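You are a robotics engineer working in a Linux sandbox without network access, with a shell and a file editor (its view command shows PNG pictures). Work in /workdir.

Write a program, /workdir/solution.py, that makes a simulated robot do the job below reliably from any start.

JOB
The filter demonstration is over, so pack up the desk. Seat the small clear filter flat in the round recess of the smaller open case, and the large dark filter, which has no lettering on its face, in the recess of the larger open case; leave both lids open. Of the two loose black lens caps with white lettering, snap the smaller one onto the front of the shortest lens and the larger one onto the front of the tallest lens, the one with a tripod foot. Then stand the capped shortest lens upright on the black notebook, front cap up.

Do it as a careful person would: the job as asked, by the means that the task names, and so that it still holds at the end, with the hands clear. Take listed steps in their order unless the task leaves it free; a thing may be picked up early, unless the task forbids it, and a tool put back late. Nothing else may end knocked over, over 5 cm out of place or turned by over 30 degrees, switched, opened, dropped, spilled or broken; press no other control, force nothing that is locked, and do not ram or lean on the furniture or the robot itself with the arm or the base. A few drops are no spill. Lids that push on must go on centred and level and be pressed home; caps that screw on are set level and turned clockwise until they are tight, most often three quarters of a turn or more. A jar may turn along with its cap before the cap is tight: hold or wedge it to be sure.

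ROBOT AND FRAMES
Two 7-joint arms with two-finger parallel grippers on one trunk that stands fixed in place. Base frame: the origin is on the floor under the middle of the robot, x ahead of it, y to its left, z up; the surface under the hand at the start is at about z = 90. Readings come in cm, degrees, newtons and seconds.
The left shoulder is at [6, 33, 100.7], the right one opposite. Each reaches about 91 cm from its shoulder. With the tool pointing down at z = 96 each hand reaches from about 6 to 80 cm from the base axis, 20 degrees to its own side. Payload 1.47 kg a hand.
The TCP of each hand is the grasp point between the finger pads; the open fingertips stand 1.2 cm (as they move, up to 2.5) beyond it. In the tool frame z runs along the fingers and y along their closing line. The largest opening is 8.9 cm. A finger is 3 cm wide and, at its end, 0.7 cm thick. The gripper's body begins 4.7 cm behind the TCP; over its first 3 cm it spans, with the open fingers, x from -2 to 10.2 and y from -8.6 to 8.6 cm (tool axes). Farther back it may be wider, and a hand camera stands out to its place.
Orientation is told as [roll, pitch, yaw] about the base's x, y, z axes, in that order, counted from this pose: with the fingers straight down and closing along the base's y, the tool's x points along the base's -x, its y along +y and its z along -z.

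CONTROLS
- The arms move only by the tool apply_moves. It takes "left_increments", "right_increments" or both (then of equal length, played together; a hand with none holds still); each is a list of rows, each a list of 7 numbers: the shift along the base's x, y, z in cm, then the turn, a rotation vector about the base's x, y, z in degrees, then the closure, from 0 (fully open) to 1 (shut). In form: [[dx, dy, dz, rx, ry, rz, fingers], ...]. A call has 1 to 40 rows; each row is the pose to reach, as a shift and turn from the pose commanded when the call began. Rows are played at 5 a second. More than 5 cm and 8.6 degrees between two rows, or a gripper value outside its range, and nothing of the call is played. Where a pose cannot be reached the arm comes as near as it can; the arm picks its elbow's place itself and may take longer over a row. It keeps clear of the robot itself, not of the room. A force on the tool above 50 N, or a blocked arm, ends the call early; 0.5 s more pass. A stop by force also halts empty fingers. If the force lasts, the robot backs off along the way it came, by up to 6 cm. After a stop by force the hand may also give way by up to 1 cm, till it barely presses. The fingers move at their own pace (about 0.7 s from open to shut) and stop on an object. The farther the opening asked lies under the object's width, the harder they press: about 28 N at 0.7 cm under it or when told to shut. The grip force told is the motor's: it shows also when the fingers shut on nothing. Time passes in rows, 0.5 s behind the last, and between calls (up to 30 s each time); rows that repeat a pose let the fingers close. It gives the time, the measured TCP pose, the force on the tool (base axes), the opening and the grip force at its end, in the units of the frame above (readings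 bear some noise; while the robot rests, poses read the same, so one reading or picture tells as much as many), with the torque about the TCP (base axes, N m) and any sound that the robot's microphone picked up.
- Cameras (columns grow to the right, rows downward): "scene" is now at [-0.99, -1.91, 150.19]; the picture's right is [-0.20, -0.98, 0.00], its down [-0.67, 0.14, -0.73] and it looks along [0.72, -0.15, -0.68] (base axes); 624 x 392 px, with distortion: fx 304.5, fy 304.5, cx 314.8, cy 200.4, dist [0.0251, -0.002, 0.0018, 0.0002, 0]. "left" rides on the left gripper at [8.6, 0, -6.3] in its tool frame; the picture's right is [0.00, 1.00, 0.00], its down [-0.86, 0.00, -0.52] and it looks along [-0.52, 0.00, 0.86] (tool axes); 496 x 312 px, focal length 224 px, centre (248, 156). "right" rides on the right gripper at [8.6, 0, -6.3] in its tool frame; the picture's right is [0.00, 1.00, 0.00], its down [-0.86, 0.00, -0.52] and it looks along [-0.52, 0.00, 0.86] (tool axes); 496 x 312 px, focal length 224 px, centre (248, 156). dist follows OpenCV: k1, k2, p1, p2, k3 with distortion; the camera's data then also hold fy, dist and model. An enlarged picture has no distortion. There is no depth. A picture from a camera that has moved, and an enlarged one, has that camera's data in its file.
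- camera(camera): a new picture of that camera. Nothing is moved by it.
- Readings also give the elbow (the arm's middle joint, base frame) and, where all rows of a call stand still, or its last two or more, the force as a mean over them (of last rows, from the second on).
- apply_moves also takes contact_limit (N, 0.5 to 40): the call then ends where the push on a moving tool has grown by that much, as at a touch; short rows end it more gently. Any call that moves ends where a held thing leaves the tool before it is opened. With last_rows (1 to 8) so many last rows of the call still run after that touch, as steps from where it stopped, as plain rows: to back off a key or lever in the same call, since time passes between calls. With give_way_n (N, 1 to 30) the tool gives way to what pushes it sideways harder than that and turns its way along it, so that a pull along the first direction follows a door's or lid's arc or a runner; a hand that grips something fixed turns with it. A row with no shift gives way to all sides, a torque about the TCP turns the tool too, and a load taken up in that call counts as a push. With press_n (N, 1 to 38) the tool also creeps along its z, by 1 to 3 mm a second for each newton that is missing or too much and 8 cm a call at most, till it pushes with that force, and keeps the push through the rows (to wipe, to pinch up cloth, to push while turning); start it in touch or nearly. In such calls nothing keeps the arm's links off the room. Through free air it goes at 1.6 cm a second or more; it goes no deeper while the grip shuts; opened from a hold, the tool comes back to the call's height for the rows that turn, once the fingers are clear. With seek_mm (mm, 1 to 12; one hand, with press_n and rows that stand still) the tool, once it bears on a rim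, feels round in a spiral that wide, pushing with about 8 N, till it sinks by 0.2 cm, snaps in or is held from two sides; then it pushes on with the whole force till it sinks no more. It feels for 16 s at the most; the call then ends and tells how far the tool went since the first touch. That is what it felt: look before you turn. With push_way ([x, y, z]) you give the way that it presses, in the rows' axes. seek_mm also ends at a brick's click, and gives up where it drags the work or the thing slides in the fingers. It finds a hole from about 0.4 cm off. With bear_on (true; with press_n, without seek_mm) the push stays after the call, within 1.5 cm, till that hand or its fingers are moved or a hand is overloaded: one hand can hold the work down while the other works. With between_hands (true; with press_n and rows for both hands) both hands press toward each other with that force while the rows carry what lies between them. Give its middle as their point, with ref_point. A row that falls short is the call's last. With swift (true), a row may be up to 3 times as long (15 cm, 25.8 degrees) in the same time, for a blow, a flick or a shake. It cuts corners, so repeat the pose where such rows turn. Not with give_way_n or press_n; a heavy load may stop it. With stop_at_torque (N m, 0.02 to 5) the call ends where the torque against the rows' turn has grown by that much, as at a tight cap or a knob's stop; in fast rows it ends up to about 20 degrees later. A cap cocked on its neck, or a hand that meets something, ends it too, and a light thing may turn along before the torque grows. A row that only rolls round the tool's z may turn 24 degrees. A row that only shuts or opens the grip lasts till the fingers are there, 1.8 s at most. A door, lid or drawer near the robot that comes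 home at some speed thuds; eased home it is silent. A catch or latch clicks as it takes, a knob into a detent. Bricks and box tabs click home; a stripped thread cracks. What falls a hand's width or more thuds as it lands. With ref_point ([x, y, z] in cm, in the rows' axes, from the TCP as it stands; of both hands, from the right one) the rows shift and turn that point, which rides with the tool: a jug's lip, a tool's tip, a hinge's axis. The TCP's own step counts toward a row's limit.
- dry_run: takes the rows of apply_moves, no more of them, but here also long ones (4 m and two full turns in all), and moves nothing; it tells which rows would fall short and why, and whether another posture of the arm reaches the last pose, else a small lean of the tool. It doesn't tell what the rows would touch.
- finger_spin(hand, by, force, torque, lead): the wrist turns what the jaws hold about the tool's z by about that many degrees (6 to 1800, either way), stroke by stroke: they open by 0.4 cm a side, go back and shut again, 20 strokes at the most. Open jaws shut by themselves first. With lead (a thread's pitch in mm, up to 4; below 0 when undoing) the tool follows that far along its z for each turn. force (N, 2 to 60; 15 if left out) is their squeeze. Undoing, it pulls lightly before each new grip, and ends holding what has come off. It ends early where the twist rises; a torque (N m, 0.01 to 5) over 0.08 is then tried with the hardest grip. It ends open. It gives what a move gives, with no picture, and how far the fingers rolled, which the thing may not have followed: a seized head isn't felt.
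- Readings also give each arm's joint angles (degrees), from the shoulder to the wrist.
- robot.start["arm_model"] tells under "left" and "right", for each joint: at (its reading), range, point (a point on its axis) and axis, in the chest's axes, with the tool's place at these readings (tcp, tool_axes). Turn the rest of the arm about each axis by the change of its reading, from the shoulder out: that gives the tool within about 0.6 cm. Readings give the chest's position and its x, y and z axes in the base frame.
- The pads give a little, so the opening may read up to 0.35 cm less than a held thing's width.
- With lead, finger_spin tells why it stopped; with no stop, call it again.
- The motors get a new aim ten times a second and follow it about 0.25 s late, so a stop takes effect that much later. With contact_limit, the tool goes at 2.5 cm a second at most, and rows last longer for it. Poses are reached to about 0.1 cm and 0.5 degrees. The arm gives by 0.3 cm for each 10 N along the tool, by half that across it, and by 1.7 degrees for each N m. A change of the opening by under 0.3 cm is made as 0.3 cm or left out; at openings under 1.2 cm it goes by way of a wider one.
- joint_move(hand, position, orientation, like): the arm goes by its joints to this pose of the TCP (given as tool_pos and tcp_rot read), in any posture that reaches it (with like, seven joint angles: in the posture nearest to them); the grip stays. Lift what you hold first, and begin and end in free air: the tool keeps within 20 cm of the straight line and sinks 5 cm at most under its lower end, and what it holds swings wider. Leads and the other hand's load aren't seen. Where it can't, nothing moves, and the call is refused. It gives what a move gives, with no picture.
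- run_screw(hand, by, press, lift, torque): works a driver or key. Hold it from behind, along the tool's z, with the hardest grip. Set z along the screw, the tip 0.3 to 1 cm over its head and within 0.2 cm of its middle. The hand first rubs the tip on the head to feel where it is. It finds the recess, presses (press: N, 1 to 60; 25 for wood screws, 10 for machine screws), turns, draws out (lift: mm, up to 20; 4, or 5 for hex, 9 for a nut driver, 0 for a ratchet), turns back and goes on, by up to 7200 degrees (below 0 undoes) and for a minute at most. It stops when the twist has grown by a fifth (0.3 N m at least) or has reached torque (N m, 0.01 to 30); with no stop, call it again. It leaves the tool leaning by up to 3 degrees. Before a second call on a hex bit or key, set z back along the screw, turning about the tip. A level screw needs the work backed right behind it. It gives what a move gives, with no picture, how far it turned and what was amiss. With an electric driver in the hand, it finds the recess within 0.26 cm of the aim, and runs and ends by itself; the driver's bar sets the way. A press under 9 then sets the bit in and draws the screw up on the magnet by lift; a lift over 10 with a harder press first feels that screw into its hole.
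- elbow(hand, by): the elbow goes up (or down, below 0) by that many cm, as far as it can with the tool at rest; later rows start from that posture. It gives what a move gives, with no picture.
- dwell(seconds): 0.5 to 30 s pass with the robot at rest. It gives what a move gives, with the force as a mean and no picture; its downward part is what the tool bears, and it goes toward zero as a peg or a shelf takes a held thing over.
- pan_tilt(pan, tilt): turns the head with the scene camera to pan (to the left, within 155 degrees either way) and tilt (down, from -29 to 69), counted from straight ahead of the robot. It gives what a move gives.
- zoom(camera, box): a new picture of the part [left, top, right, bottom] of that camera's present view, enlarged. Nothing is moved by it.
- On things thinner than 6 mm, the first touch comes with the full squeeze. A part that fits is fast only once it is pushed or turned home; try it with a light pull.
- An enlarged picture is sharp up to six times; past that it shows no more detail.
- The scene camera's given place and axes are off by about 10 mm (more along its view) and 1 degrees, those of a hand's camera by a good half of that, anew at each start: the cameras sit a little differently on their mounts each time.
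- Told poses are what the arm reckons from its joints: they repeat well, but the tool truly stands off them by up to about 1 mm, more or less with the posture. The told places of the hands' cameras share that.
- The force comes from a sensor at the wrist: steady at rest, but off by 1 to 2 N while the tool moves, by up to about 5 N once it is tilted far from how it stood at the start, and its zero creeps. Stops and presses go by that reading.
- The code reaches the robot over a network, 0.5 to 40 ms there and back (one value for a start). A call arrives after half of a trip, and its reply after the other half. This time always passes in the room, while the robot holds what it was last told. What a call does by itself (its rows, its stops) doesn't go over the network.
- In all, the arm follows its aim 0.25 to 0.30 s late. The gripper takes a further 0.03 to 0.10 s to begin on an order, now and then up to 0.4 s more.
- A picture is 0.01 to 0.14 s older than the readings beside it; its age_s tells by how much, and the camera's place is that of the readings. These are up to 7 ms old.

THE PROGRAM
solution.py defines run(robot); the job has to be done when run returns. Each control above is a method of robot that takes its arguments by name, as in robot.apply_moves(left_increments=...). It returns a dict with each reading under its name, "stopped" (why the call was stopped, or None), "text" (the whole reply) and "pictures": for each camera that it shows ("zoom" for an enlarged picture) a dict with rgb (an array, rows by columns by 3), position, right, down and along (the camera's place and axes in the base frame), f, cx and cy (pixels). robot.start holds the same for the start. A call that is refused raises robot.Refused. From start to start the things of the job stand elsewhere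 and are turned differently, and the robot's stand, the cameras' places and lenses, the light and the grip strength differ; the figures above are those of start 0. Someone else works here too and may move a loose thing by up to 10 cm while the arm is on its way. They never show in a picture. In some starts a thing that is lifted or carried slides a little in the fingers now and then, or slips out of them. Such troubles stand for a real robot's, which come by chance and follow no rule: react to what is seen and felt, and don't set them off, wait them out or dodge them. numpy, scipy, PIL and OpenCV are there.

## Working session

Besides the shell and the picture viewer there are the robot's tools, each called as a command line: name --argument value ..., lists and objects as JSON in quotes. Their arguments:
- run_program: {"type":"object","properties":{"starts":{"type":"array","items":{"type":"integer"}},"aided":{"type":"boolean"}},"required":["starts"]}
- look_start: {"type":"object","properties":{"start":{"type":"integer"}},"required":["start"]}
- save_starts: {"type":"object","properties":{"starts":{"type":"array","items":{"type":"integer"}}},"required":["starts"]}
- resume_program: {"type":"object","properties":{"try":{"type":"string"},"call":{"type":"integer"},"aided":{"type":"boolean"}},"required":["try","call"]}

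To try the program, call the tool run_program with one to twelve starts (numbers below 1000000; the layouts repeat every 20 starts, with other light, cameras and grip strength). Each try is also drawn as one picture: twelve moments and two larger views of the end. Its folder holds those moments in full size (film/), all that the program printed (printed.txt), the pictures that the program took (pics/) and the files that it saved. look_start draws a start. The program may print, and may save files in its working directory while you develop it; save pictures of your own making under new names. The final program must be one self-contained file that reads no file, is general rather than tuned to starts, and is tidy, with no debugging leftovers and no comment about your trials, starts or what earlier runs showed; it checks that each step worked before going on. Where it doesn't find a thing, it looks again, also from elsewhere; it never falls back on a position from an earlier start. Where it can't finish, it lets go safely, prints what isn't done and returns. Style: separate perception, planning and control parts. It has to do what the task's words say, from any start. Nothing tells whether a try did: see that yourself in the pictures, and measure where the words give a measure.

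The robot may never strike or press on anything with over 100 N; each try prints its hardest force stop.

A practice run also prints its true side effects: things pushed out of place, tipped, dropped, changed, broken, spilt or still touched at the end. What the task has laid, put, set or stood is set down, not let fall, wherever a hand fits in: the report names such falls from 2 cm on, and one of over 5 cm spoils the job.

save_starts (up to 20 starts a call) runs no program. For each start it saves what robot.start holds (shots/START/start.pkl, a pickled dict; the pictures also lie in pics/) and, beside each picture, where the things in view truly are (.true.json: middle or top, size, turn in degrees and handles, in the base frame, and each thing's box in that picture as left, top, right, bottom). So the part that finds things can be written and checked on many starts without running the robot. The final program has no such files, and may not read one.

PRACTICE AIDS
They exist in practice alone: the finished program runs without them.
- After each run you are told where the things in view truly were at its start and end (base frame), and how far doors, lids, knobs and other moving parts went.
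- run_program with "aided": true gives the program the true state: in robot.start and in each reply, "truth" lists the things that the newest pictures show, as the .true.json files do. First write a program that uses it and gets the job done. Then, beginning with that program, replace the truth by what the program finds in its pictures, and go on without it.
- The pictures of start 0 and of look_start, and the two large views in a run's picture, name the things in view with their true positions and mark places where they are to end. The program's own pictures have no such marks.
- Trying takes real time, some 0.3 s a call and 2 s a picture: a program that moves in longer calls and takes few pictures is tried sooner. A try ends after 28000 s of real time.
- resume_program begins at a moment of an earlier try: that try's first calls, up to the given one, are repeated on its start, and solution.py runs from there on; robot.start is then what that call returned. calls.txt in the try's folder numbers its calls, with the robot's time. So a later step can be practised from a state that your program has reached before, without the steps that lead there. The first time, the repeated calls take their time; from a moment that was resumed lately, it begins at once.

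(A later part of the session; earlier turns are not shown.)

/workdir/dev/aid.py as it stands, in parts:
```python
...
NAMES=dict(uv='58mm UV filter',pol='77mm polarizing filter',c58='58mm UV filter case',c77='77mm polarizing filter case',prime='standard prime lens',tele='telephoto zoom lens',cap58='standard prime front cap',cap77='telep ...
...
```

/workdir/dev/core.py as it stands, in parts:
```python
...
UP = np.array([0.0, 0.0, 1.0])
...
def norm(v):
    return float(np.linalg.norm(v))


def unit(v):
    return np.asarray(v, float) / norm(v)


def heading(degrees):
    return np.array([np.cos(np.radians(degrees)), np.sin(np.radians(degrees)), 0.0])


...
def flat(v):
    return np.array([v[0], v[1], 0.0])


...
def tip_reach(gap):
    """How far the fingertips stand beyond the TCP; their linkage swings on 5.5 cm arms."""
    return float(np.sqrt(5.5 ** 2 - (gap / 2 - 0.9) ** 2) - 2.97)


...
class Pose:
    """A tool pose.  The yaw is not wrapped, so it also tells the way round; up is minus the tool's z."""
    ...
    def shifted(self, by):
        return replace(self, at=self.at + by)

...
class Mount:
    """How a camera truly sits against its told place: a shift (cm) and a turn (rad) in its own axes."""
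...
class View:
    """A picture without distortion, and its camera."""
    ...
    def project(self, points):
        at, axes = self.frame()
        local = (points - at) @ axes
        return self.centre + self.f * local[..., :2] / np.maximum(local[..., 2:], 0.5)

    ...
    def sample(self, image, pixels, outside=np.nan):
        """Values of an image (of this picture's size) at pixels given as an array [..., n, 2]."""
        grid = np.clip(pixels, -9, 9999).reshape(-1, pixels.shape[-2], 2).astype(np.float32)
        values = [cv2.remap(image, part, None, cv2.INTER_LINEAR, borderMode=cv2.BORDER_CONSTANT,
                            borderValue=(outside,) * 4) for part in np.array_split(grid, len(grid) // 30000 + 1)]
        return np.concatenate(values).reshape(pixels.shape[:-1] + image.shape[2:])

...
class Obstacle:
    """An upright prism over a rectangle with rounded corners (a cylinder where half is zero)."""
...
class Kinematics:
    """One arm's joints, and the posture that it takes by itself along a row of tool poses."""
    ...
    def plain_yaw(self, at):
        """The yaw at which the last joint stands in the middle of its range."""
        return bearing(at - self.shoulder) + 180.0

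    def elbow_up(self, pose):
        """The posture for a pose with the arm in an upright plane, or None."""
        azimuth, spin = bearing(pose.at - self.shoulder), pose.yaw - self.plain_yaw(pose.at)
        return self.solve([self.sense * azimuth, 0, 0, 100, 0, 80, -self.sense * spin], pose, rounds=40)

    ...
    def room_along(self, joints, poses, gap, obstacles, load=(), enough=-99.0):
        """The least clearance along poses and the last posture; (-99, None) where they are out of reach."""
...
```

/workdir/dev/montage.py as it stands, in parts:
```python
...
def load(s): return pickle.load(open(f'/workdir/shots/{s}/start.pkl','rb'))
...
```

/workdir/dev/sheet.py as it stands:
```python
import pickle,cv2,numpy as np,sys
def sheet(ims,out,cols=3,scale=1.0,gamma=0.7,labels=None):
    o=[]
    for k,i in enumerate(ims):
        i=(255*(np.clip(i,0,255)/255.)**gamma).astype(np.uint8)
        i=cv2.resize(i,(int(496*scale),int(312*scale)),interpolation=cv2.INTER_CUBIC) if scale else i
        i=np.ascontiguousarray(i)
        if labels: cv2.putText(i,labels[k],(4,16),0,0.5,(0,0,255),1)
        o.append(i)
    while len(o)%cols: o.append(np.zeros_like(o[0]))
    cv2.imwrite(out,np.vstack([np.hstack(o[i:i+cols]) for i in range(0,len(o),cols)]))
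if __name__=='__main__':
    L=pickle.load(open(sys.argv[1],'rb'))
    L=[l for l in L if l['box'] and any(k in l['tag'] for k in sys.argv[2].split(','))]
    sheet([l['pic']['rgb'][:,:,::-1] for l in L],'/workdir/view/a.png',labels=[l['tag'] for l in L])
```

run_program --starts '[31,32,33,34,35,36,37,38,39]' --aided true

```text
start 31: the program ran to its end; ended at 78 s after 43 calls; force stops 0; side effects: none; picture: runs/014_start31/film.png
truly, at the start (base frame, cm): 58mm UV filter middle [42.2, -8.2, 90.3], turned -135.0 degrees; 58mm UV filter case top [40.3, 7.6, 90.3], turned 36.0 degrees; 77mm polarizing filter middle [44.0, -8.0, 90.9], turned -90.0 degrees; 77mm polarizing filter case top [59.0, -8.0, 90.3], turned 90.0 degrees; standard prime lens middle [53.0, -21.0, 93.6], turned -90.0 degrees; telephoto zoom lens middle [57.0, 20.0, 101.5], turned -90.0 degrees; standard prime rear cap middle [53.0, -21.0, 90.7], turned -90.0 degrees; notebook middle [57.0, -38.0, 90.6], turned -90.0 degrees; telephoto lens focus ring middle [57.0, 20.0, 107.3], turned to 0.0 degrees (shut 0.0, open 110.0); telephoto lens zoom ring middle [57.0, 20.0, 102.5], turned to 0.0 degrees (shut 0.0, open 80.0); tripod collar middle [57.0, 18.6, 97.2], turned to 0.0 degrees (shut 0.0, open 90.0); 58mm UV filter case middle [40.3, 7.6, 90.4], turned 36.0 degrees; telephoto zoom front cap middle [43.0, 20.0, 90.4], turned -90.0 degrees; 58mm UV filter case lid middle [44.9, 1.2, 90.5], turned to 175.0 degrees (shut 0.0, open 175.0); 77mm polarizer ring middle [44.0, -8.0, 91.3], turned to -0.0 degrees (shut 0.0, open 360.0); telephoto zoom rear cap middle [57.0, 20.0, 90.7], turned -90.0 degrees
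truly, at the end (base frame, cm): 58mm UV filter middle [42.2, -8.2, 90.3], turned -135.0 degrees; 58mm UV filter case top [40.3, 7.6, 90.3], turned 36.0 degrees; 77mm polarizing filter middle [44.0, -8.0, 90.9], turned -90.0 degrees; 77mm polarizing filter case top [59.0, -8.0, 90.3], turned 90.0 degrees; standard prime lens middle [53.0, -21.0, 93.6], turned -90.0 degrees; telephoto zoom lens middle [57.0, 20.0, 101.5], turned -90.0 degrees; standard prime rear cap middle [53.0, -21.0, 90.7], turned -90.0 degrees; notebook middle [57.0, -38.0, 90.6], turned -90.0 degrees
truly, parts that move: telephoto lens focus ring turns from 0 (shut) to 110 (open) degrees: 0 at the start, 0 to 0 on the way, 0 at the end; telephoto lens zoom ring turns from 0 (shut) to 80 (open) degrees: 0 at the start, 0 to 0 on the way, 0 at the end; tripod collar turns from 0 (shut) to 90 (open) degrees: 0 at the start, 0 to 0 on the way, 0 at the end; 58mm UV filter case lid turns from 0 (shut) to 175 (open) degrees: 175 at the start, 175 to 175 on the way, 175 at the end; 77mm polarizer ring turns from 0 (shut) to 360 (open) degrees: -0 at the start, -0 to -0 on the way, -0 at the end; standard lens focus ring turns from 0 (shut) to 110 (open) degrees: 0 at the start, 0 to 0 on the way, 0 at the end; 58mm neutral density filter case lid turns from 0 (shut) to 175 (open) degrees: -0 at the start, -0 to -0 on the way, -0 at the end; 77mm polarizing filter case lid turns from 0 (shut) to 175 (open) degrees: 175 at the start, 175 to 175 on the way, 175 at the end

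start 32: the program ran to its end; ended at 79 s after 43 calls; force stops 0; side effects: none; picture: runs/014_start32/film.png
truly, at the start (base frame, cm): 58mm UV filter middle [48.7, -1.8, 90.3], turned -75.0 degrees; 58mm UV filter case top [42.2, 7.9, 90.3], turned 84.0 degrees; 77mm polarizing filter middle [49.0, -8.0, 90.6], turned -90.0 degrees; 77mm polarizing filter case top [64.0, -8.0, 90.3], turned 90.0 degrees; standard prime lens middle [58.0, -21.0, 93.6], turned -90.0 degrees; telephoto zoom lens middle [62.0, 20.0, 101.5], turned -90.0 degrees; standard prime rear cap middle [58.0, -21.0, 90.7], turned -90.0 degrees; notebook middle [62.0, -38.0, 90.6], turned -90.0 degrees; telephoto lens focus ring middle [62.0, 20.0, 107.3], turned to 0.0 degrees (shut 0.0, open 110.0); 58mm UV filter case middle [42.2, 7.9, 90.4], turned 84.0 degrees; telephoto lens zoom ring middle [62.0, 20.0, 102.5], turned to 0.0 degrees (shut 0.0, open 80.0); 58mm UV filter case lid middle [50.0, 7.1, 90.5], turned to 175.0 degrees (shut 0.0, open 175.0); 77mm polarizer ring middle [49.0, -8.0, 91.0], turned to 0.0 degrees (shut 0.0, open 360.0); standard prime front cap middle [47.0, -24.0, 90.4], turned -90.0 degrees; telephoto zoom front cap middle [48.0, 20.0, 90.4], turned -90.0 degrees
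truly, at the end (base frame, cm): 58mm UV filter middle [48.7, -1.8, 90.3], turned -75.0 degrees; 58mm UV filter case top [42.2, 7.9, 90.3], turned 84.0 degrees; 77mm polarizing filter middle [49.0, -8.0, 90.6], turned -90.0 degrees; 77mm polarizing filter case top [64.0, -8.0, 90.3], turned 90.0 degrees; standard prime lens middle [58.0, -21.0, 93.6], turned -90.0 degrees; telephoto zoom lens middle [62.0, 20.0, 101.5], turned -90.0 degrees; standard prime rear cap middle [58.0, -21.0, 90.7], turned -90.0 degrees; notebook middle [62.0, -38.0, 90.6], turned -90.0 degrees
truly, parts that move: telephoto lens focus ring turns from 0 (shut) to 110 (open) degrees: 0 at the start, 0 to 0 on the way, 0 at the end; telephoto lens zoom ring turns from 0 (shut) to 80 (open) degrees: 0 at the start, 0 to 0 on the way, 0 at the end; 58mm UV filter case lid turns from 0 (shut) to 175 (open) degrees: 175 at the start, 175 to 175 on the way, 175 at the end; 77mm polarizer ring turns from 0 (shut) to 360 (open) degrees: 0 at the start, 0 to 0 on the way, 0 at the end; tripod collar turns from 0 (shut) to 90 (open) degrees: 0 at the start, 0 to 0 on the way, 0 at the end; standard lens focus ring turns from 0 (shut) to 110 (open) degrees: 0 at the start, 0 to 0 on the way, 0 at the end; 77mm polarizing filter case lid turns from 0 (shut) to 175 (open) degrees: 175 at the start, 175 to 175 on the way, 175 at the end

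start 33: the program ran to its end; ended at 84 s after 46 calls; force stops 0; side effects: none; picture: runs/014_start33/film.png
truly, at the start (base frame, cm): 58mm UV filter middle [36.7, 8.2, 90.3], turned 56.0 degrees; 58mm UV filter case top [55.4, 24.2, 90.3], turned -98.0 degrees; 77mm polarizing filter middle [39.2, 6.9, 90.9], turned -90.0 degrees; 77mm polarizing filter case top [54.0, 7.0, 90.3], turned 90.0 degrees; standard prime lens middle [48.0, -6.0, 93.6], turned -90.0 degrees; telephoto zoom lens middle [52.0, 35.0, 101.5], turned -90.0 degrees; standard prime rear cap middle [48.0, -6.0, 90.7], turned -90.0 degrees; notebook middle [52.4, -24.1, 90.6], turned 17.0 degrees; standard lens focus ring middle [48.0, -6.0, 94.9], turned to 0.0 degrees (shut 0.0, open 110.0); standard prime front cap middle [37.0, -9.0, 90.4], turned -90.0 degrees; 77mm polarizer ring middle [39.2, 6.9, 91.3], turned to -0.0 degrees (shut 0.0, open 360.0); 77mm polarizing filter case middle [54.0, 7.0, 90.4], turned 90.0 degrees; telephoto lens focus ring middle [52.0, 35.0, 107.3], turned to 0.0 degrees (shut 0.0, open 110.0); telephoto lens zoom ring middle [52.0, 35.0, 102.5], turned to 0.0 degrees (shut 0.0, open 80.0); 77mm polarizing filter case lid middle [63.8, 7.0, 90.6], turned to 175.0 degrees (shut 0.0, open 175.0)
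truly, at the end (base frame, cm): 58mm UV filter middle [36.7, 8.2, 90.3], turned 56.0 degrees; 58mm UV filter case top [55.4, 24.2, 90.3], turned -98.0 degrees; 77mm polarizing filter middle [39.2, 6.9, 90.9], turned -90.0 degrees; 77mm polarizing filter case top [54.0, 7.0, 90.3], turned 90.0 degrees; standard prime lens middle [48.0, -6.0, 93.6], turned -90.0 degrees; telephoto zoom lens middle [52.0, 35.0, 101.5], turned -90.0 degrees; standard prime rear cap middle [48.0, -6.0, 90.7], turned -90.0 degrees; notebook middle [52.4, -24.1, 90.6], turned 17.0 degrees
truly, parts that move: standard lens focus ring turns from 0 (shut) to 110 (open) degrees: 0 at the start, 0 to 0 on the way, 0 at the end; 77mm polarizer ring turns from 0 (shut) to 360 (open) degrees: -0 at the start, -0 to -0 on the way, -0 at the end; telephoto lens focus ring turns from 0 (shut) to 110 (open) degrees: 0 at the start, 0 to 0 on the way, 0 at the end; telephoto lens zoom ring turns from 0 (shut) to 80 (open) degrees: 0 at the start, 0 to 0 on the way, 0 at the end; 77mm polarizing filter case lid turns from 0 (shut) to 175 (open) degrees: 175 at the start, 175 to 175 on the way, 175 at the end; tripod collar turns from 0 (shut) to 90 (open) degrees: 0 at the start, 0 to 0 on the way, 0 at the end; 58mm UV filter case lid turns from 0 (shut) to 175 (open) degrees: 175 at the start, 175 to 175 on the way, 175 at the end; wide lens focus ring turns from 0 (shut) to 110 (open) degrees: 0 at the start, 0 to 0 on the way, 0 at the end

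start 34: the program ran to its end; ended at 78 s after 43 calls; force stops 0; side effects: none; picture: runs/014_start34/film.png
truly, at the start (base frame, cm): 58mm UV filter middle [28.5, 3.8, 90.3], turned 115.0 degrees; 58mm UV filter case top [66.1, 9.7, 90.3], turned 48.0 degrees; 77mm polarizing filter middle [34.0, -13.0, 90.2], turned -90.0 degrees; 77mm polarizing filter case top [49.0, -13.0, 90.3], turned 90.0 degrees; standard prime lens middle [43.0, -26.0, 93.6], turned -90.0 degrees; telephoto zoom lens middle [47.0, 15.0, 101.5], turned -90.0 degrees; standard prime rear cap middle [43.0, -26.0, 90.7], turned -90.0 degrees; notebook middle [47.0, -43.0, 90.6], turned -90.0 degrees; telephoto lens focus ring middle [47.0, 15.0, 107.3], turned to 0.0 degrees (shut 0.0, open 110.0); telephoto lens zoom ring middle [47.0, 15.0, 102.5], turned to 0.0 degrees (shut 0.0, open 80.0); tripod collar middle [47.0, 13.6, 97.2], turned to 0.0 degrees (shut 0.0, open 90.0); standard lens focus ring middle [43.0, -26.0, 94.9], turned to 0.0 degrees (shut 0.0, open 110.0); telephoto zoom front cap middle [33.0, 15.0, 90.4], turned -90.0 degrees; telephoto zoom rear cap middle [47.0, 15.0, 90.7], turned -90.0 degrees; standard prime front cap middle [32.0, -29.0, 90.4], turned -90.0 degrees; 77mm polarizer ring middle [34.0, -13.0, 90.6], turned to -0.0 degrees (shut 0.0, open 360.0)
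truly, at the end (base frame, cm): 58mm UV filter middle [28.5, 3.8, 90.3], turned 115.0 degrees; 58mm UV filter case top [66.1, 9.7, 90.3], turned 48.0 degrees; 77mm polarizing filter middle [34.0, -13.0, 90.2], turned -90.0 degrees; 77mm polarizing filter case top [49.0, -13.0, 90.3], turned 90.0 degrees; standard prime lens middle [43.0, -26.0, 93.6], turned -90.0 degrees; telephoto zoom lens middle [47.0, 15.0, 101.5], turned -90.0 degrees; standard prime rear cap middle [43.0, -26.0, 90.7], turned -90.0 degrees; notebook middle [47.0, -43.0, 90.6], turned -90.0 degrees
truly, parts that move: telephoto lens focus ring turns from 0 (shut) to 110 (open) degrees: 0 at the start, 0 to 0 on the way, 0 at the end; telephoto lens zoom ring turns from 0 (shut) to 80 (open) degrees: 0 at the start, 0 to 0 on the way, 0 at the end; tripod collar turns from 0 (shut) to 90 (open) degrees: 0 at the start, 0 to 0 on the way, 0 at the end; standard lens focus ring turns from 0 (shut) to 110 (open) degrees: 0 at the start, 0 to 0 on the way, 0 at the end; 77mm polarizer ring turns from 0 (shut) to 360 (open) degrees: -0 at the start, -0 to -0 on the way, -0 at the end; wide lens focus ring turns from 0 (shut) to 110 (open) degrees: 0 at the start, 0 to 0 on the way, 0 at the end; 58mm neutral density filter case lid turns from 0 (shut) to 175 (open) degrees: -0 at the start, -0 to -0 on the way, -0 at the end; 77mm polarizing filter case lid turns from 0 (shut) to 175 (open) degrees: 175 at the start, 175 to 175 on the way, 175 at the end

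start 35: the program ran to its end; ended at 89 s after 47 calls; force stops 0; side effects: none; picture: runs/014_start35/film.png
truly, at the start (base frame, cm): 58mm UV filter middle [35.6, 24.3, 90.3], turned 82.0 degrees; 58mm UV filter case top [36.3, 14.8, 90.7], turned -10.0 degrees; 77mm polarizing filter middle [33.9, 6.9, 90.9], turned -90.0 degrees; 77mm polarizing filter case top [49.0, 7.0, 90.3], turned 90.0 degrees; standard prime lens middle [43.0, -6.0, 93.6], turned -90.0 degrees; telephoto zoom lens middle [47.0, 35.0, 101.5], turned -90.0 degrees; standard prime rear cap middle [43.0, -6.0, 90.7], turned -90.0 degrees; notebook middle [45.2, -24.5, 90.6], turned 84.0 degrees; telephoto lens focus ring middle [47.0, 35.0, 107.3], turned to 0.0 degrees (shut 0.0, open 110.0); standard lens focus ring middle [43.0, -6.0, 94.9], turned to 0.0 degrees (shut 0.0, open 110.0); telephoto lens zoom ring middle [47.0, 35.0, 102.5], turned to 0.0 degrees (shut 0.0, open 80.0); standard prime front cap middle [32.0, -9.0, 90.4], turned -90.0 degrees; 77mm polarizer ring middle [34.0, 6.9, 91.3], turned to -0.0 degrees (shut 0.0, open 360.0); 58mm UV filter case lid middle [34.9, 7.0, 90.2], turned to 175.0 degrees (shut 0.0, open 175.0); tripod collar middle [47.0, 33.6, 97.2], turned to 0.0 degrees (shut 0.0, open 90.0); 58mm UV filter case middle [36.3, 14.8, 90.7], turned -10.0 degrees
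truly, at the end (base frame, cm): 58mm UV filter middle [35.6, 24.3, 90.3], turned 82.0 degrees; 58mm UV filter case top [36.3, 14.8, 90.7], turned -10.0 degrees; 77mm polarizing filter middle [33.9, 6.9, 90.9], turned -90.0 degrees; 77mm polarizing filter case top [49.0, 7.0, 90.3], turned 90.0 degrees; standard prime lens middle [43.0, -6.0, 93.6], turned -90.0 degrees; telephoto zoom lens middle [47.0, 35.0, 101.5], turned -90.0 degrees; standard prime rear cap middle [43.0, -6.0, 90.7], turned -90.0 degrees; notebook middle [45.2, -24.5, 90.6], turned 84.0 degrees
truly, parts that move: telephoto lens focus ring turns from 0 (shut) to 110 (open) degrees: 0 at the start, 0 to 0 on the way, 0 at the end; standard lens focus ring turns from 0 (shut) to 110 (open) degrees: 0 at the start, 0 to 0 on the way, 0 at the end; telephoto lens zoom ring turns from 0 (shut) to 80 (open) degrees: 0 at the start, 0 to 0 on the way, 0 at the end; 77mm polarizer ring turns from 0 (shut) to 360 (open) degrees: -0 at the start, -0 to -0 on the way, -0 at the end; 58mm UV filter case lid turns from 0 (shut) to 175 (open) degrees: 175 at the start, 175 to 175 on the way, 175 at the end; tripod collar turns from 0 (shut) to 90 (open) degrees: 0 at the start, 0 to 0 on the way, 0 at the end; 77mm polarizing filter case lid turns from 0 (shut) to 175 (open) degrees: 175 at the start, 175 to 175 on the way, 175 at the end; wide lens focus ring turns from 0 (shut) to 110 (open) degrees: 0 at the start, 0 to 0 on the way, 0 at the end

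start 36: the program ran to its end; ended at 79 s after 43 calls; force stops 0; side effects: none; picture: runs/014_start36/film.png
truly, at the start (base frame, cm): 58mm UV filter middle [36.8, -8.5, 90.3], turned 44.0 degrees; 58mm UV filter case top [62.5, 2.9, 90.7], turned -16.0 degrees; 77mm polarizing filter middle [39.2, -8.0, 90.9], turned -89.0 degrees; 77mm polarizing filter case top [54.0, -8.1, 90.9], turned 90.0 degrees; standard prime lens middle [48.0, -21.0, 93.6], turned -90.0 degrees; telephoto zoom lens middle [52.0, 20.0, 101.5], turned -90.0 degrees; standard prime rear cap middle [48.0, -21.0, 90.7], turned -90.0 degrees; notebook middle [52.0, -38.0, 90.6], turned -90.0 degrees; telephoto lens focus ring middle [52.0, 20.0, 107.3], turned to 0.0 degrees (shut 0.0, open 110.0); telephoto lens zoom ring middle [52.0, 20.0, 102.5], turned to 0.0 degrees (shut 0.0, open 80.0); tripod collar middle [52.0, 18.6, 97.2], turned to 0.0 degrees (shut 0.0, open 90.0); 77mm polarizer ring middle [39.2, -8.0, 91.3], turned to 0.0 degrees (shut 0.0, open 360.0); telephoto zoom front cap middle [38.0, 20.0, 90.4], turned -90.0 degrees; standard lens focus ring middle [48.0, -21.0, 94.9], turned to 0.0 degrees (shut 0.0, open 110.0); telephoto zoom rear cap middle [52.0, 20.0, 90.7], turned -90.0 degrees; standard prime front cap middle [37.0, -24.0, 90.4], turned -90.0 degrees
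truly, at the end (base frame, cm): 58mm UV filter middle [36.8, -8.5, 90.3], turned 44.0 degrees; 58mm UV filter case top [62.5, 2.9, 90.7], turned -16.0 degrees; 77mm polarizing filter middle [39.2, -8.0, 90.9], turned -89.0 degrees; 77mm polarizing filter case top [54.0, -8.1, 90.9], turned 90.0 degrees; standard prime lens middle [48.0, -21.0, 93.6], turned -90.0 degrees; telephoto zoom lens middle [52.0, 20.0, 101.5], turned -90.0 degrees; standard prime rear cap middle [48.0, -21.0, 90.7], turned -90.0 degrees; notebook middle [52.0, -38.0, 90.6], turned -90.0 degrees
truly, parts that move: telephoto lens focus ring turns from 0 (shut) to 110 (open) degrees: 0 at the start, 0 to 0 on the way, 0 at the end; telephoto lens zoom ring turns from 0 (shut) to 80 (open) degrees: 0 at the start, 0 to 0 on the way, 0 at the end; tripod collar turns from 0 (shut) to 90 (open) degrees: 0 at the start, 0 to 0 on the way, 0 at the end; 77mm polarizer ring turns from 0 (shut) to 360 (open) degrees: 0 at the start, 0 to 0 on the way, 0 at the end; standard lens focus ring turns from 0 (shut) to 110 (open) degrees: 0 at the start, 0 to 0 on the way, 0 at the end; 58mm neutral density filter case lid turns from 0 (shut) to 175 (open) degrees: -0 at the start, -0 to -0 on the way, -0 at the end; wide lens focus ring turns from 0 (shut) to 110 (open) degrees: 0 at the start, 0 to 0 on the way, 0 at the end; 58mm UV filter case lid turns from 0 (shut) to 175 (open) degrees: 175 at the start, 175 to 175 on the way, 175 at the end

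start 37: the program ran to its end; ended at 80 s after 43 calls; force stops 0; side effects: none; picture: runs/014_start37/film.png
truly, at the start (base frame, cm): 58mm UV filter middle [45.8, -3.6, 90.3], turned 108.0 degrees; 58mm UV filter case top [60.2, 2.2, 90.3], turned -146.0 degrees; 77mm polarizing filter middle [39.0, -8.0, 90.2], turned -90.0 degrees; 77mm polarizing filter case top [54.0, -8.0, 90.3], turned 90.0 degrees; standard prime lens middle [48.0, -21.0, 93.6], turned -90.0 degrees; telephoto zoom lens middle [52.0, 20.0, 101.5], turned -90.0 degrees; standard prime rear cap middle [48.0, -21.0, 90.7], turned -90.0 degrees; notebook middle [52.0, -38.0, 90.6], turned -90.0 degrees; telephoto lens focus ring middle [52.0, 20.0, 107.3], turned to 0.0 degrees (shut 0.0, open 110.0); telephoto lens zoom ring middle [52.0, 20.0, 102.5], turned to 0.0 degrees (shut 0.0, open 80.0); tripod collar middle [52.0, 18.6, 97.2], turned to 0.0 degrees (shut 0.0, open 90.0); telephoto zoom front cap middle [38.0, 20.0, 90.4], turned -90.0 degrees; 77mm polarizer ring middle [39.0, -8.0, 90.6], turned to -0.0 degrees (shut 0.0, open 360.0); standard lens focus ring middle [48.0, -21.0, 94.9], turned to 0.0 degrees (shut 0.0, open 110.0); standard prime front cap middle [37.0, -24.0, 90.4], turned -90.0 degrees; 58mm UV filter case lid middle [55.8, 8.7, 90.5], turned to 175.0 degrees (shut 0.0, open 175.0)
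truly, at the end (base frame, cm): 58mm UV filter middle [45.8, -3.6, 90.3], turned 108.0 degrees; 58mm UV filter case top [60.2, 2.2, 90.3], turned -146.0 degrees; 77mm polarizing filter middle [39.0, -8.0, 90.2], turned -90.0 degrees; 77mm polarizing filter case top [54.0, -8.0, 90.3], turned 90.0 degrees; standard prime lens middle [48.0, -21.0, 93.6], turned -90.0 degrees; telephoto zoom lens middle [52.0, 20.0, 101.5], turned -90.0 degrees; standard prime rear cap middle [48.0, -21.0, 90.7], turned -90.0 degrees; notebook middle [52.0, -38.0, 90.6], turned -90.0 degrees
truly, parts that move: telephoto lens focus ring turns from 0 (shut) to 110 (open) degrees: 0 at the start, 0 to 0 on the way, 0 at the end; telephoto lens zoom ring turns from 0 (shut) to 80 (open) degrees: 0 at the start, 0 to 0 on the way, 0 at the end; tripod collar turns from 0 (shut) to 90 (open) degrees: 0 at the start, 0 to 0 on the way, 0 at the end; 77mm polarizer ring turns from 0 (shut) to 360 (open) degrees: -0 at the start, -0 to -0 on the way, -0 at the end; standard lens focus ring turns from 0 (shut) to 110 (open) degrees: 0 at the start, 0 to 0 on the way, 0 at the end; 58mm UV filter case lid turns from 0 (shut) to 175 (open) degrees: 175 at the start, 175 to 175 on the way, 175 at the end; 58mm neutral density filter case lid turns from 0 (shut) to 175 (open) degrees: -0 at the start, -0 to -0 on the way, -0 at the end; wide lens focus ring turns from 0 (shut) to 110 (open) degrees: 0 at the start, 0 to 0 on the way, 0 at the end

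start 38: the program ran to its end; ended at 78 s after 43 calls; force stops 0; side effects: none; picture: runs/014_start38/film.png
truly, at the start (base frame, cm): 58mm UV filter middle [42.0, 0.7, 90.3], turned -147.0 degrees; 58mm UV filter case top [64.4, -5.5, 90.3], turned -176.0 degrees; 77mm polarizing filter middle [39.0, -13.0, 90.2], turned -90.0 degrees; 77mm polarizing filter case top [54.0, -12.8, 90.6], turned 91.0 degrees; standard prime lens middle [48.0, -26.0, 93.6], turned -90.0 degrees; telephoto zoom lens middle [52.0, 15.0, 101.5], turned -90.0 degrees; standard prime rear cap middle [48.0, -26.0, 90.7], turned -90.0 degrees; notebook middle [52.0, -43.0, 90.6], turned -90.0 degrees; telephoto lens focus ring middle [52.0, 15.0, 107.3], turned to 0.0 degrees (shut 0.0, open 110.0); telephoto lens zoom ring middle [52.0, 15.0, 102.5], turned to 0.0 degrees (shut 0.0, open 80.0); standard lens focus ring middle [48.0, -26.0, 94.9], turned to 0.0 degrees (shut 0.0, open 110.0); standard prime front cap middle [37.0, -29.0, 90.4], turned -90.0 degrees; 77mm polarizer ring middle [39.0, -13.0, 90.6], turned to -0.0 degrees (shut 0.0, open 360.0); tripod collar middle [52.0, 13.6, 97.2], turned to 0.0 degrees (shut 0.0, open 90.0); telephoto zoom front cap middle [38.0, 15.0, 90.4], turned -90.0 degrees; 77mm polarizing filter case middle [54.0, -12.8, 90.6], turned 91.0 degrees
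truly, at the end (base frame, cm): 58mm UV filter middle [42.0, 0.7, 90.3], turned -147.0 degrees; 58mm UV filter case top [64.4, -5.5, 90.3], turned -176.0 degrees; 77mm polarizing filter middle [39.0, -13.0, 90.2], turned -90.0 degrees; 77mm polarizing filter case top [54.0, -12.8, 90.6], turned 91.0 degrees; standard prime lens middle [48.0, -26.0, 93.6], turned -90.0 degrees; telephoto zoom lens middle [52.0, 15.0, 101.5], turned -90.0 degrees; standard prime rear cap middle [48.0, -26.0, 90.7], turned -90.0 degrees; notebook middle [52.0, -43.0, 90.6], turned -90.0 degrees
truly, parts that move: telephoto lens focus ring turns from 0 (shut) to 110 (open) degrees: 0 at the start, 0 to 0 on the way, 0 at the end; telephoto lens zoom ring turns from 0 (shut) to 80 (open) degrees: 0 at the start, 0 to 0 on the way, 0 at the end; standard lens focus ring turns from 0 (shut) to 110 (open) degrees: 0 at the start, 0 to 0 on the way, 0 at the end; 77mm polarizer ring turns from 0 (shut) to 360 (open) degrees: -0 at the start, -0 to -0 on the way, -0 at the end; tripod collar turns from 0 (shut) to 90 (open) degrees: 0 at the start, 0 to 0 on the way, 0 at the end; 58mm UV filter case lid turns from 0 (shut) to 175 (open) degrees: 175 at the start, 175 to 175 on the way, 175 at the end; 58mm neutral density filter case lid turns from 0 (shut) to 175 (open) degrees: -0 at the start, -0 to -0 on the way, -0 at the end; 77mm polarizing filter case lid turns from 0 (shut) to 175 (open) degrees: 175 at the start, 175 to 175 on the way, 175 at the end

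start 39: the program ran to its end; ended at 79 s after 43 calls; force stops 0; side effects: none; picture: runs/014_start39/film.png
truly, at the start (base frame, cm): 58mm UV filter middle [33.3, -1.3, 90.3], turned 156.0 degrees; 58mm UV filter case top [62.1, 4.4, 90.7], turned -55.0 degrees; 77mm polarizing filter middle [34.0, -8.0, 90.5], turned -90.0 degrees; 77mm polarizing filter case top [48.7, -8.4, 90.7], turned 92.0 degrees; standard prime lens middle [43.0, -21.0, 93.6], turned -90.0 degrees; telephoto zoom lens middle [47.0, 20.0, 101.5], turned -90.0 degrees; standard prime rear cap middle [43.0, -21.0, 90.7], turned -90.0 degrees; notebook middle [47.0, -38.0, 90.6], turned -90.0 degrees; telephoto lens focus ring middle [47.0, 20.0, 107.3], turned to 0.0 degrees (shut 0.0, open 110.0); telephoto lens zoom ring middle [47.0, 20.0, 102.5], turned to 0.0 degrees (shut 0.0, open 80.0); tripod collar middle [47.0, 18.6, 97.2], turned to 0.0 degrees (shut 0.0, open 90.0); telephoto zoom front cap middle [33.0, 20.0, 90.4], turned -90.0 degrees; 77mm polarizer ring middle [34.0, -8.0, 90.9], turned to 0.0 degrees (shut 0.0, open 360.0); telephoto zoom rear cap middle [47.0, 20.0, 90.7], turned -90.0 degrees; standard lens focus ring middle [43.0, -21.0, 94.9], turned to 0.0 degrees (shut 0.0, open 110.0); 77mm polarizing filter case middle [48.7, -8.4, 90.7], turned 92.0 degrees
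truly, at the end (base frame, cm): 58mm UV filter middle [33.3, -1.3, 90.3], turned 156.0 degrees; 58mm UV filter case top [62.1, 4.4, 90.7], turned -55.0 degrees; 77mm polarizing filter middle [34.0, -8.0, 90.5], turned -90.0 degrees; 77mm polarizing filter case top [48.7, -8.4, 90.7], turned 92.0 degrees; standard prime lens middle [43.0, -21.0, 93.6], turned -90.0 degrees; telephoto zoom lens middle [47.0, 20.0, 101.5], turned -90.0 degrees; standard prime rear cap middle [43.0, -21.0, 90.7], turned -90.0 degrees; notebook middle [47.0, -38.0, 90.6], turned -90.0 degrees
truly, parts that move: telephoto lens focus ring turns from 0 (shut) to 110 (open) degrees: 0 at the start, 0 to 0 on the way, 0 at the end; telephoto lens zoom ring turns from 0 (shut) to 80 (open) degrees: 0 at the start, 0 to 0 on the way, 0 at the end; tripod collar turns from 0 (shut) to 90 (open) degrees: 0 at the start, 0 to 0 on the way, 0 at the end; 77mm polarizer ring turns from 0 (shut) to 360 (open) degrees: 0 at the start, 0 to 0 on the way, 0 at the end; standard lens focus ring turns from 0 (shut) to 110 (open) degrees: 0 at the start, 0 to 0 on the way, 0 at the end; 58mm UV filter case lid turns from 0 (shut) to 175 (open) degrees: 175 at the start, 175 to 175 on the way, 175 at the end; 58mm neutral density filter case lid turns from 0 (shut) to 175 (open) degrees: -0 at the start, -0 to -0 on the way, -0 at the end; wide lens focus ring turns from 0 (shut) to 110 (open) degrees: 0 at the start, 0 to 0 on the way, 0 at the end
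```

```bash
cd /workdir; cat > dev/data.py <<'E'
import sys; sys.path.insert(0,'/workdir/dev')
import pickle,glob,cv2,numpy as np
from sheet import sheet
def log(s): return pickle.load(open(sorted(glob.glob(f'/workdir/runs/01[234]_start{s}/log.pkl'))[-1],'rb'))
E
python3 - <<'E'
import sys; sys.path.insert(0,'dev')
from data import *
K=[];lab=[]
for s,tags in((27,'c58 c77'),(36,'c58 c77 pol'),(38,'c58 c77'),(39,'c58 c77 pol'),(35,'c58 pol'),(33,'c58 pol'),(32,'pol'),(31,'pol'),(25,'c58'),(37,'c58')):
    L=log(s)
    for t in tags.split():
        c=[l for l in L if l['tag']==t]
        if c: K.append(c[0]); lab.append(f'{s} {t}')
sheet([l['pic']['rgb'][:,:,::-1] for l in K],'view/a.png',cols=5,scale=0.78,gamma=.8,labels=lab)
E
```

```text
(no output)
```

View /workdir/view/a.png

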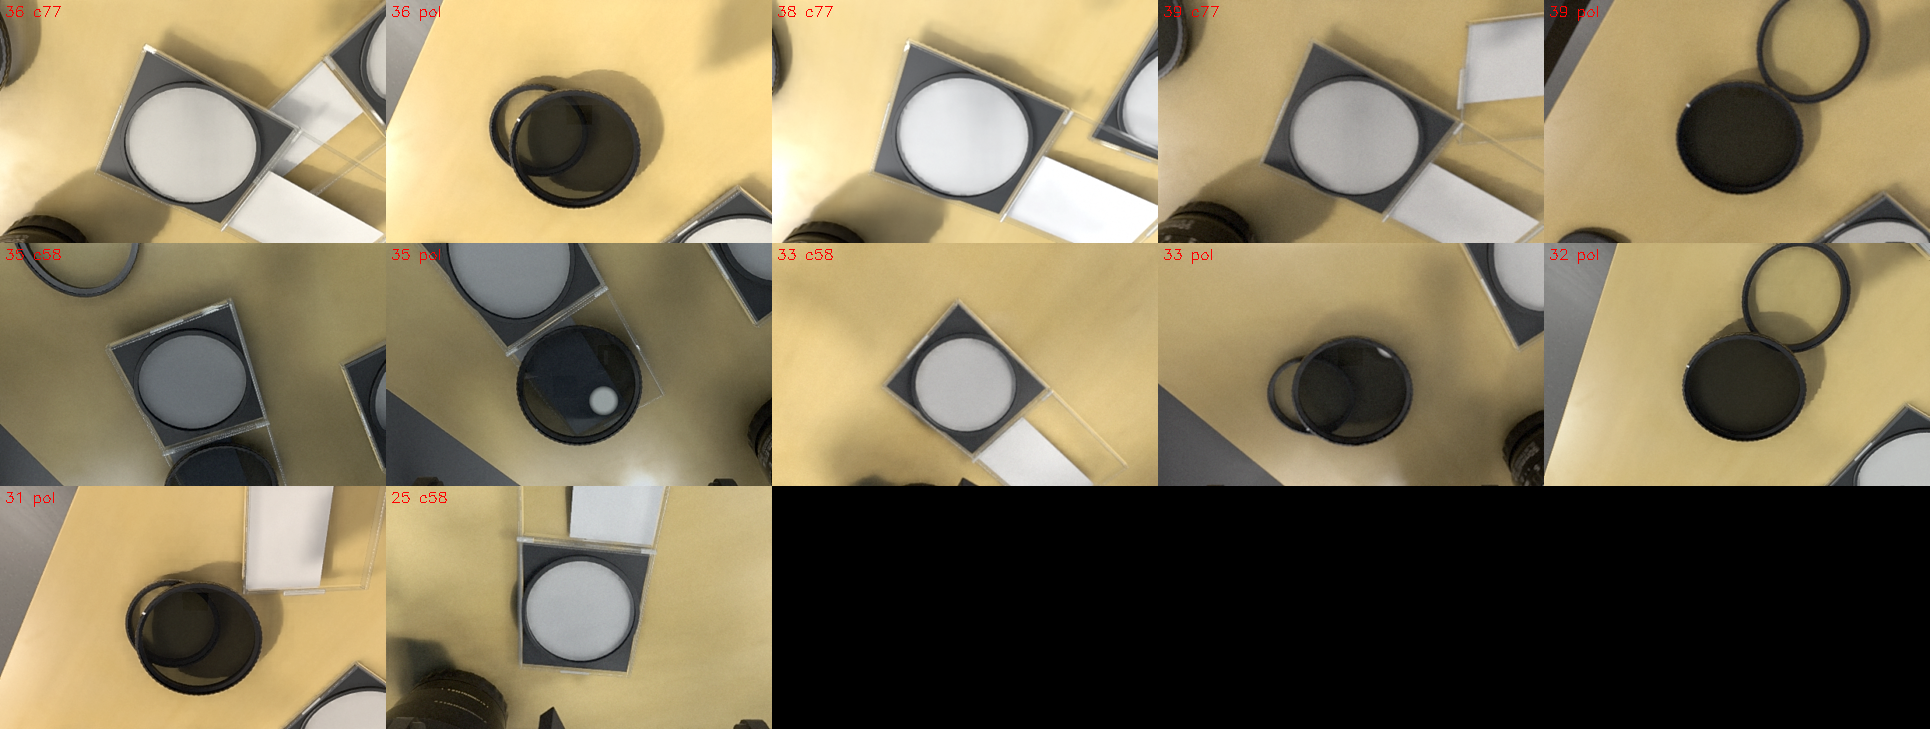

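```bash
cd /workdir; cat >> dev/data.py <<'E'
from aid import *
def truth(s):
    T=log(s)[-1]['T']; o={}
    for k,n in NAMES.items():
        t=T[n]; o[k]=dict(at=np.array(t.get('top',t.get('centre')),float),yaw=t['yaw'],tilt=t.get('tilt',0),z=t.get('foot_top_z'))
    return o,T
def kin(s=0):
    st=pickle.load(open(f'/workdir/shots/{s%20}/start.pkl','rb')); return {k:Kinematics(st['arm_model'][k],st['chest position'],st['chest axes']) for k in('left','right')}
E
cat > dev/feas.py <<'E'
from data import *
import time
TT={s:truth(s) for s in range(20,40)}; pickle.dump(TT,open('/workdir/dev/truth.pkl','wb'))
for s,(o,T) in TT.items():
    K=kin(s); t=o['tele']['at']; y=o['tele']['yaw']
    obs=[Obstacle(t,112.3,4.35),Obstacle(t+5.6*heading(y),98.6,0.1,(2.2,1.0),y),Obstacle(t+7.4*heading(y),104,0.1,(.35,1.9),y),Obstacle(t+4.6*heading(y+90),98,.8),Obstacle(o['prime']['at'],96.4,3.7)]
    out=f"{s} "
    for n,g,z in(('uv',7.2,90),('c58',6.5,90.7),('pol',8.9,90),('c77',8.5,90.7),('cap58',7.2,90),('prime',8.9,94.3),('book',8.9,95.6),('cap77',8.9,90),('tele',8.9,112.3)):
        c=o[n]['at'].copy(); c[2]=z; r=[]
        for side,k in K.items():
            best=-9
            for lean in((0,) if n!='c58' else (0,12,24)):
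              best=-9
              for spin in range(-165,166,15):
                for sg in((1,) if not lean else (1,-1)):
                    yaw=k.plain_yaw(c)+spin; up=unit(UP+sg*np.tan(np.radians(lean))*heading(yaw))
                    p=Pose(c+up*tip_reach(g),yaw,up); q=k.elbow_up(p)
                    if q is None: continue
                    room,_=k.room_along(q,[p,p.shifted(UP*2),p.shifted(UP*4)],g,[b for b in obs if n not in('prime','tele') or norm(flat(b.at-c))>9]); best=max(best,room)
              r.append(f'{min(best,9):.1f}' if best>-9 else '-')
            r.append('|')
        out+=f" {n}:"+' '.join(r[:-1])
    print(out,'tilts',[(n,T[NAMES[n]].get('tilt')) for n in('pol','c58','c77') if T[NAMES[n]].get('tilt')])
E
time python3 dev/feas.py
```

```text
20  uv:6.0 | 6.2 c58:2.5 4.5 5.9 | 6.3 8.5 9.0 pol:7.1 | 7.3 c77:6.4 | 6.5 cap58:4.2 | 4.2 prime:- | 9.0 book:- | 9.0 cap77:4.0 | 3.9 tele:9.0 | - tilts []
21  uv:9.0 | 9.0 c58:0.1 2.0 4.0 | - 2.0 4.1 pol:7.3 | 7.2 c77:6.4 | 6.5 cap58:4.2 | 4.2 prime:9.0 | 9.0 book:- | 9.0 cap77:3.9 | - tele:9.0 | - tilts []
22  uv:8.0 | 8.0 c58:2.2 4.6 6.4 | - - 4.2 pol:7.3 | 7.3 c77:6.4 | 6.5 cap58:4.2 | 4.2 prime:9.0 | 9.0 book:- | 9.0 cap77:3.9 | - tele:9.0 | - tilts []
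23  uv:9.0 | 9.0 c58:5.1 7.2 8.4 | - 7.1 7.8 pol:7.2 | 7.3 c77:6.7 | 6.7 cap58:4.3 | 4.2 prime:9.0 | 9.0 book:- | 9.0 cap77:4.0 | - tele:9.0 | - tilts [('c77', 5)]
24  uv:2.6 | 2.9 c58:3.5 5.1 6.1 | 9.0 9.0 9.0 pol:7.0 | 7.2 c77:6.5 | 6.4 cap58:4.2 | 4.1 prime:9.0 | 9.0 book:- | 9.0 cap77:4.0 | 4.0 tele:9.0 | - tilts []
25  uv:9.0 | 9.0 c58:-0.5 -0.1 2.2 | - -0.2 2.2 pol:7.2 | 7.1 c77:6.5 | 6.5 cap58:4.2 | 4.2 prime:9.0 | 9.0 book:- | 9.0 cap77:4.0 | 4.0 tele:9.0 | - tilts []
26  uv:5.1 | 4.9 c58:0.6 3.0 3.5 | - -0.1 1.5 pol:7.2 | 7.3 c77:6.5 | 6.4 cap58:4.2 | 4.1 prime:- | 9.0 book:- | 9.0 cap77:3.7 | 4.0 tele:9.0 | - tilts []
27  uv:9.0 | 9.0 c58:- 3.4 5.9 | - - 6.1 pol:7.3 | 7.3 c77:6.3 | 6.3 cap58:4.3 | 4.2 prime:- | 9.0 book:- | 9.0 cap77:4.0 | 4.0 tele:9.0 | - tilts [('c77', 3)]
28  uv:2.3 | 1.9 c58:3.5 4.3 4.5 | - - 6.3 pol:7.1 | 7.3 c77:6.5 | 6.5 cap58:4.2 | 4.2 prime:9.0 | 9.0 book:- | 9.0 cap77:4.0 | 3.9 tele:9.0 | - tilts []
29  uv:5.1 | - c58:0.2 2.5 4.6 | - - - pol:7.3 | - c77:6.5 | - cap58:4.3 | 4.1 prime:9.0 | - book:9.0 | - cap77:3.9 | - tele:9.0 | - tilts []
30  uv:9.0 | 9.0 c58:0.8 3.5 4.3 | - 3.0 3.8 pol:7.0 | 7.2 c77:6.5 | 6.5 cap58:4.2 | 4.1 prime:9.0 | 9.0 book:- | 9.0 cap77:4.0 | 4.0 tele:9.0 | - tilts []
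31  uv:8.1 | 8.3 c58:9.0 9.0 9.0 | 9.0 9.0 9.0 pol:7.2 | 7.3 c77:6.5 | 6.5 cap58:4.2 | 4.1 prime:- | 9.0 book:- | 9.0 cap77:4.0 | 3.9 tele:9.0 | - tilts []
32  uv:9.0 | 9.0 c58:9.0 9.0 9.0 | 9.0 9.0 9.0 pol:7.3 | 7.2 c77:- | 6.5 cap58:- | 4.1 prime:- | 9.0 book:- | 9.0 cap77:4.0 | 3.8 tele:- | - tilts [('pol', 6)]
33  uv:9.0 | 9.0 c58:-0.7 -0.0 2.4 | - - 1.8 pol:7.1 | 7.1 c77:6.5 | 6.5 cap58:4.2 | 4.2 prime:9.0 | 9.0 book:- | 9.0 cap77:4.0 | - tele:9.0 | - tilts []
34  uv:9.0 | 9.0 c58:2.9 3.6 4.2 | - 6.1 9.0 pol:7.1 | 7.3 c77:6.4 | 6.5 cap58:4.2 | 4.2 prime:- | 9.0 book:- | 9.0 cap77:4.0 | 3.9 tele:9.0 | - tilts []
35  uv:4.1 | 4.0 c58:9.0 9.0 9.0 | 9.0 9.0 9.0 pol:7.3 | 7.2 c77:6.4 | 6.4 cap58:4.2 | 4.2 prime:9.0 | 9.0 book:- | 9.0 cap77:4.0 | - tele:9.0 | - tilts [('pol', 7), ('c58', 5)]
36  uv:8.3 | 8.4 c58:3.4 6.0 7.9 | 7.0 9.0 9.0 pol:7.0 | 7.2 c77:6.4 | 6.3 cap58:4.2 | 4.1 prime:- | 9.0 book:- | 9.0 cap77:3.7 | 4.0 tele:9.0 | - tilts [('c58', 5), ('c77', 5)]
37  uv:8.7 | 8.7 c58:3.8 7.0 8.3 | 6.1 8.4 9.0 pol:7.2 | 7.3 c77:6.5 | 6.4 cap58:4.2 | 4.1 prime:- | 9.0 book:- | 9.0 cap77:3.7 | 4.0 tele:9.0 | - tilts []
38  uv:4.7 | 4.7 c58:- 4.9 7.6 | 9.0 9.0 9.0 pol:7.0 | 7.3 c77:6.6 | 6.6 cap58:- | 4.2 prime:- | 9.0 book:- | 9.0 cap77:3.9 | 4.0 tele:9.0 | - tilts [('c77', 4)]
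39  uv:9.0 | 9.0 c58:3.6 5.5 7.0 | 9.0 9.0 9.0 pol:7.0 | 7.2 c77:6.1 | 6.1 cap58:4.2 | 4.1 prime:9.0 | 9.0 book:- | 9.0 cap77:4.0 | 4.0 tele:9.0 | - tilts [('pol', 4), ('c58', 5), ('c77', 5)]
real	0m40.348s
user	0m40.443s
sys	0m0.064s
```

```bash
cd /workdir; python3 - <<'E'
import sys; sys.path.insert(0,'dev')
from data import *
L=pickle.load(open('runs/009_start0/log.pkl','rb'))
M={'right':Mount(),'left':Mount()}; M['right'].error=np.r_[0.028,-0.367,0.416,np.radians([-0.491,-0.026,0.157])]; M['left'].error=np.r_[-0.335,-0.38,-1.019,np.radians([0.12,0.22,-0.29])]
def ortho(l,c,yaw,z,X,Y,k=30):
    v=View(l['pic'],M[l['cam']]); xs=np.arange(X[0],X[1],1/k); ys=np.arange(Y[1],Y[0],-1/k)
    P=np.array([c[0],c[1],z])+xs[None,:,None]*heading(yaw)+ys[:,None,None]*heading(yaw+90)
    im=np.nan_to_num(v.sample(v.rgb,v.project(P)))[:,:,::-1]; im=np.ascontiguousarray((255*(im/255)**.75).astype(np.uint8))
    for x in range(int(X[0])+1,int(X[1])+1):
        for y in range(int(Y[0])+1,int(Y[1])+1): cv2.circle(im,(int((x-X[0])*k),int((Y[1]-y)*k)),3 if x%5==0 and y%5==0 else 1,(0,0,255),-1)
    return im
a=ortho(L[56],(49,-13),0,90.5,(-6,17),(-7,7)); b=ortho(L[56],(59.4,1.5),57,90.5,(-6,17),(-7,7))
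c=ortho(L[57],(47,15),-90,104,(-6,17),(-7,7)); d=ortho(L[57],(47,15),-90,97.5,(-6,17),(-7,7))
cv2.imwrite('view/a.png',np.vstack([np.hstack([a,b]),np.hstack([c,d])]))
T=L[-1]['T']
for n,t in T.items():
    if 'case' in n or 'wide' in n or 'collar' in n or 'button' in n or 'switch' in n: print(n,{k:v for k,v in t.items() if k in('centre','size','yaw','foot_top_z','handles','pivot')})
E
```

```text
58mm UV filter case {'size': [7.1, 7.8, 0.7], 'yaw': 147.0, 'centre': [59.4, 1.5, 90.4], 'foot_top_z': [90.0, 90.7]}
77mm polarizing filter case {'size': [8.6, 9.3], 'yaw': 90.0, 'centre': [49.0, -13.0, 90.4], 'foot_top_z': [90.0, 90.7]}
tripod collar {'centre': [47.0, 13.6, 97.2], 'handles': [[47.0, 7.3, 100.4]], 'pivot': [47.0, 15.0, 97.0]}
77mm polarizing filter case lid {'centre': [58.8, -13.0, 90.6], 'handles': [[63.6, -13.0, 91.3]], 'pivot': [53.8, -13.0, 90.7]}
58mm neutral density filter case lid {'centre': [65.4, -32.6, 91.2], 'handles': [[69.2, -31.3, 91.0]], 'pivot': [61.7, -33.9, 90.7]}
58mm neutral density filter case {'centre': [65.4, -32.6, 90.3], 'size': [7.1, 7.8, 0.7], 'yaw': -71.0, 'foot_top_z': [90.0, 90.7]}
58mm UV filter case lid {'centre': [63.6, 8.1, 90.5], 'handles': [[65.7, 11.4, 91.1]], 'pivot': [61.5, 4.8, 90.7]}
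58mm polarizing filter case lid {'centre': [75.7, -6.2, 92.6], 'handles': [[78.9, -3.8, 92.4]], 'pivot': [72.6, -8.6, 92.1]}
58mm polarizing filter case {'centre': [75.7, -6.2, 91.7], 'size': [7.1, 7.8, 0.7], 'yaw': -53.0, 'foot_top_z': [91.4, 92.1]}
standard prime focus switch {'centre': [43.5, -29.8, 93.1], 'handles': [[43.5, -29.9, 93.1]]}
telephoto zoom focus switch {'centre': [48.6, 18.9, 99.8], 'handles': [[48.7, 19.0, 99.8]]}
focus hold button {'centre': [43.6, 12.5, 105.0], 'handles': [[43.5, 12.4, 105.0]]}
```

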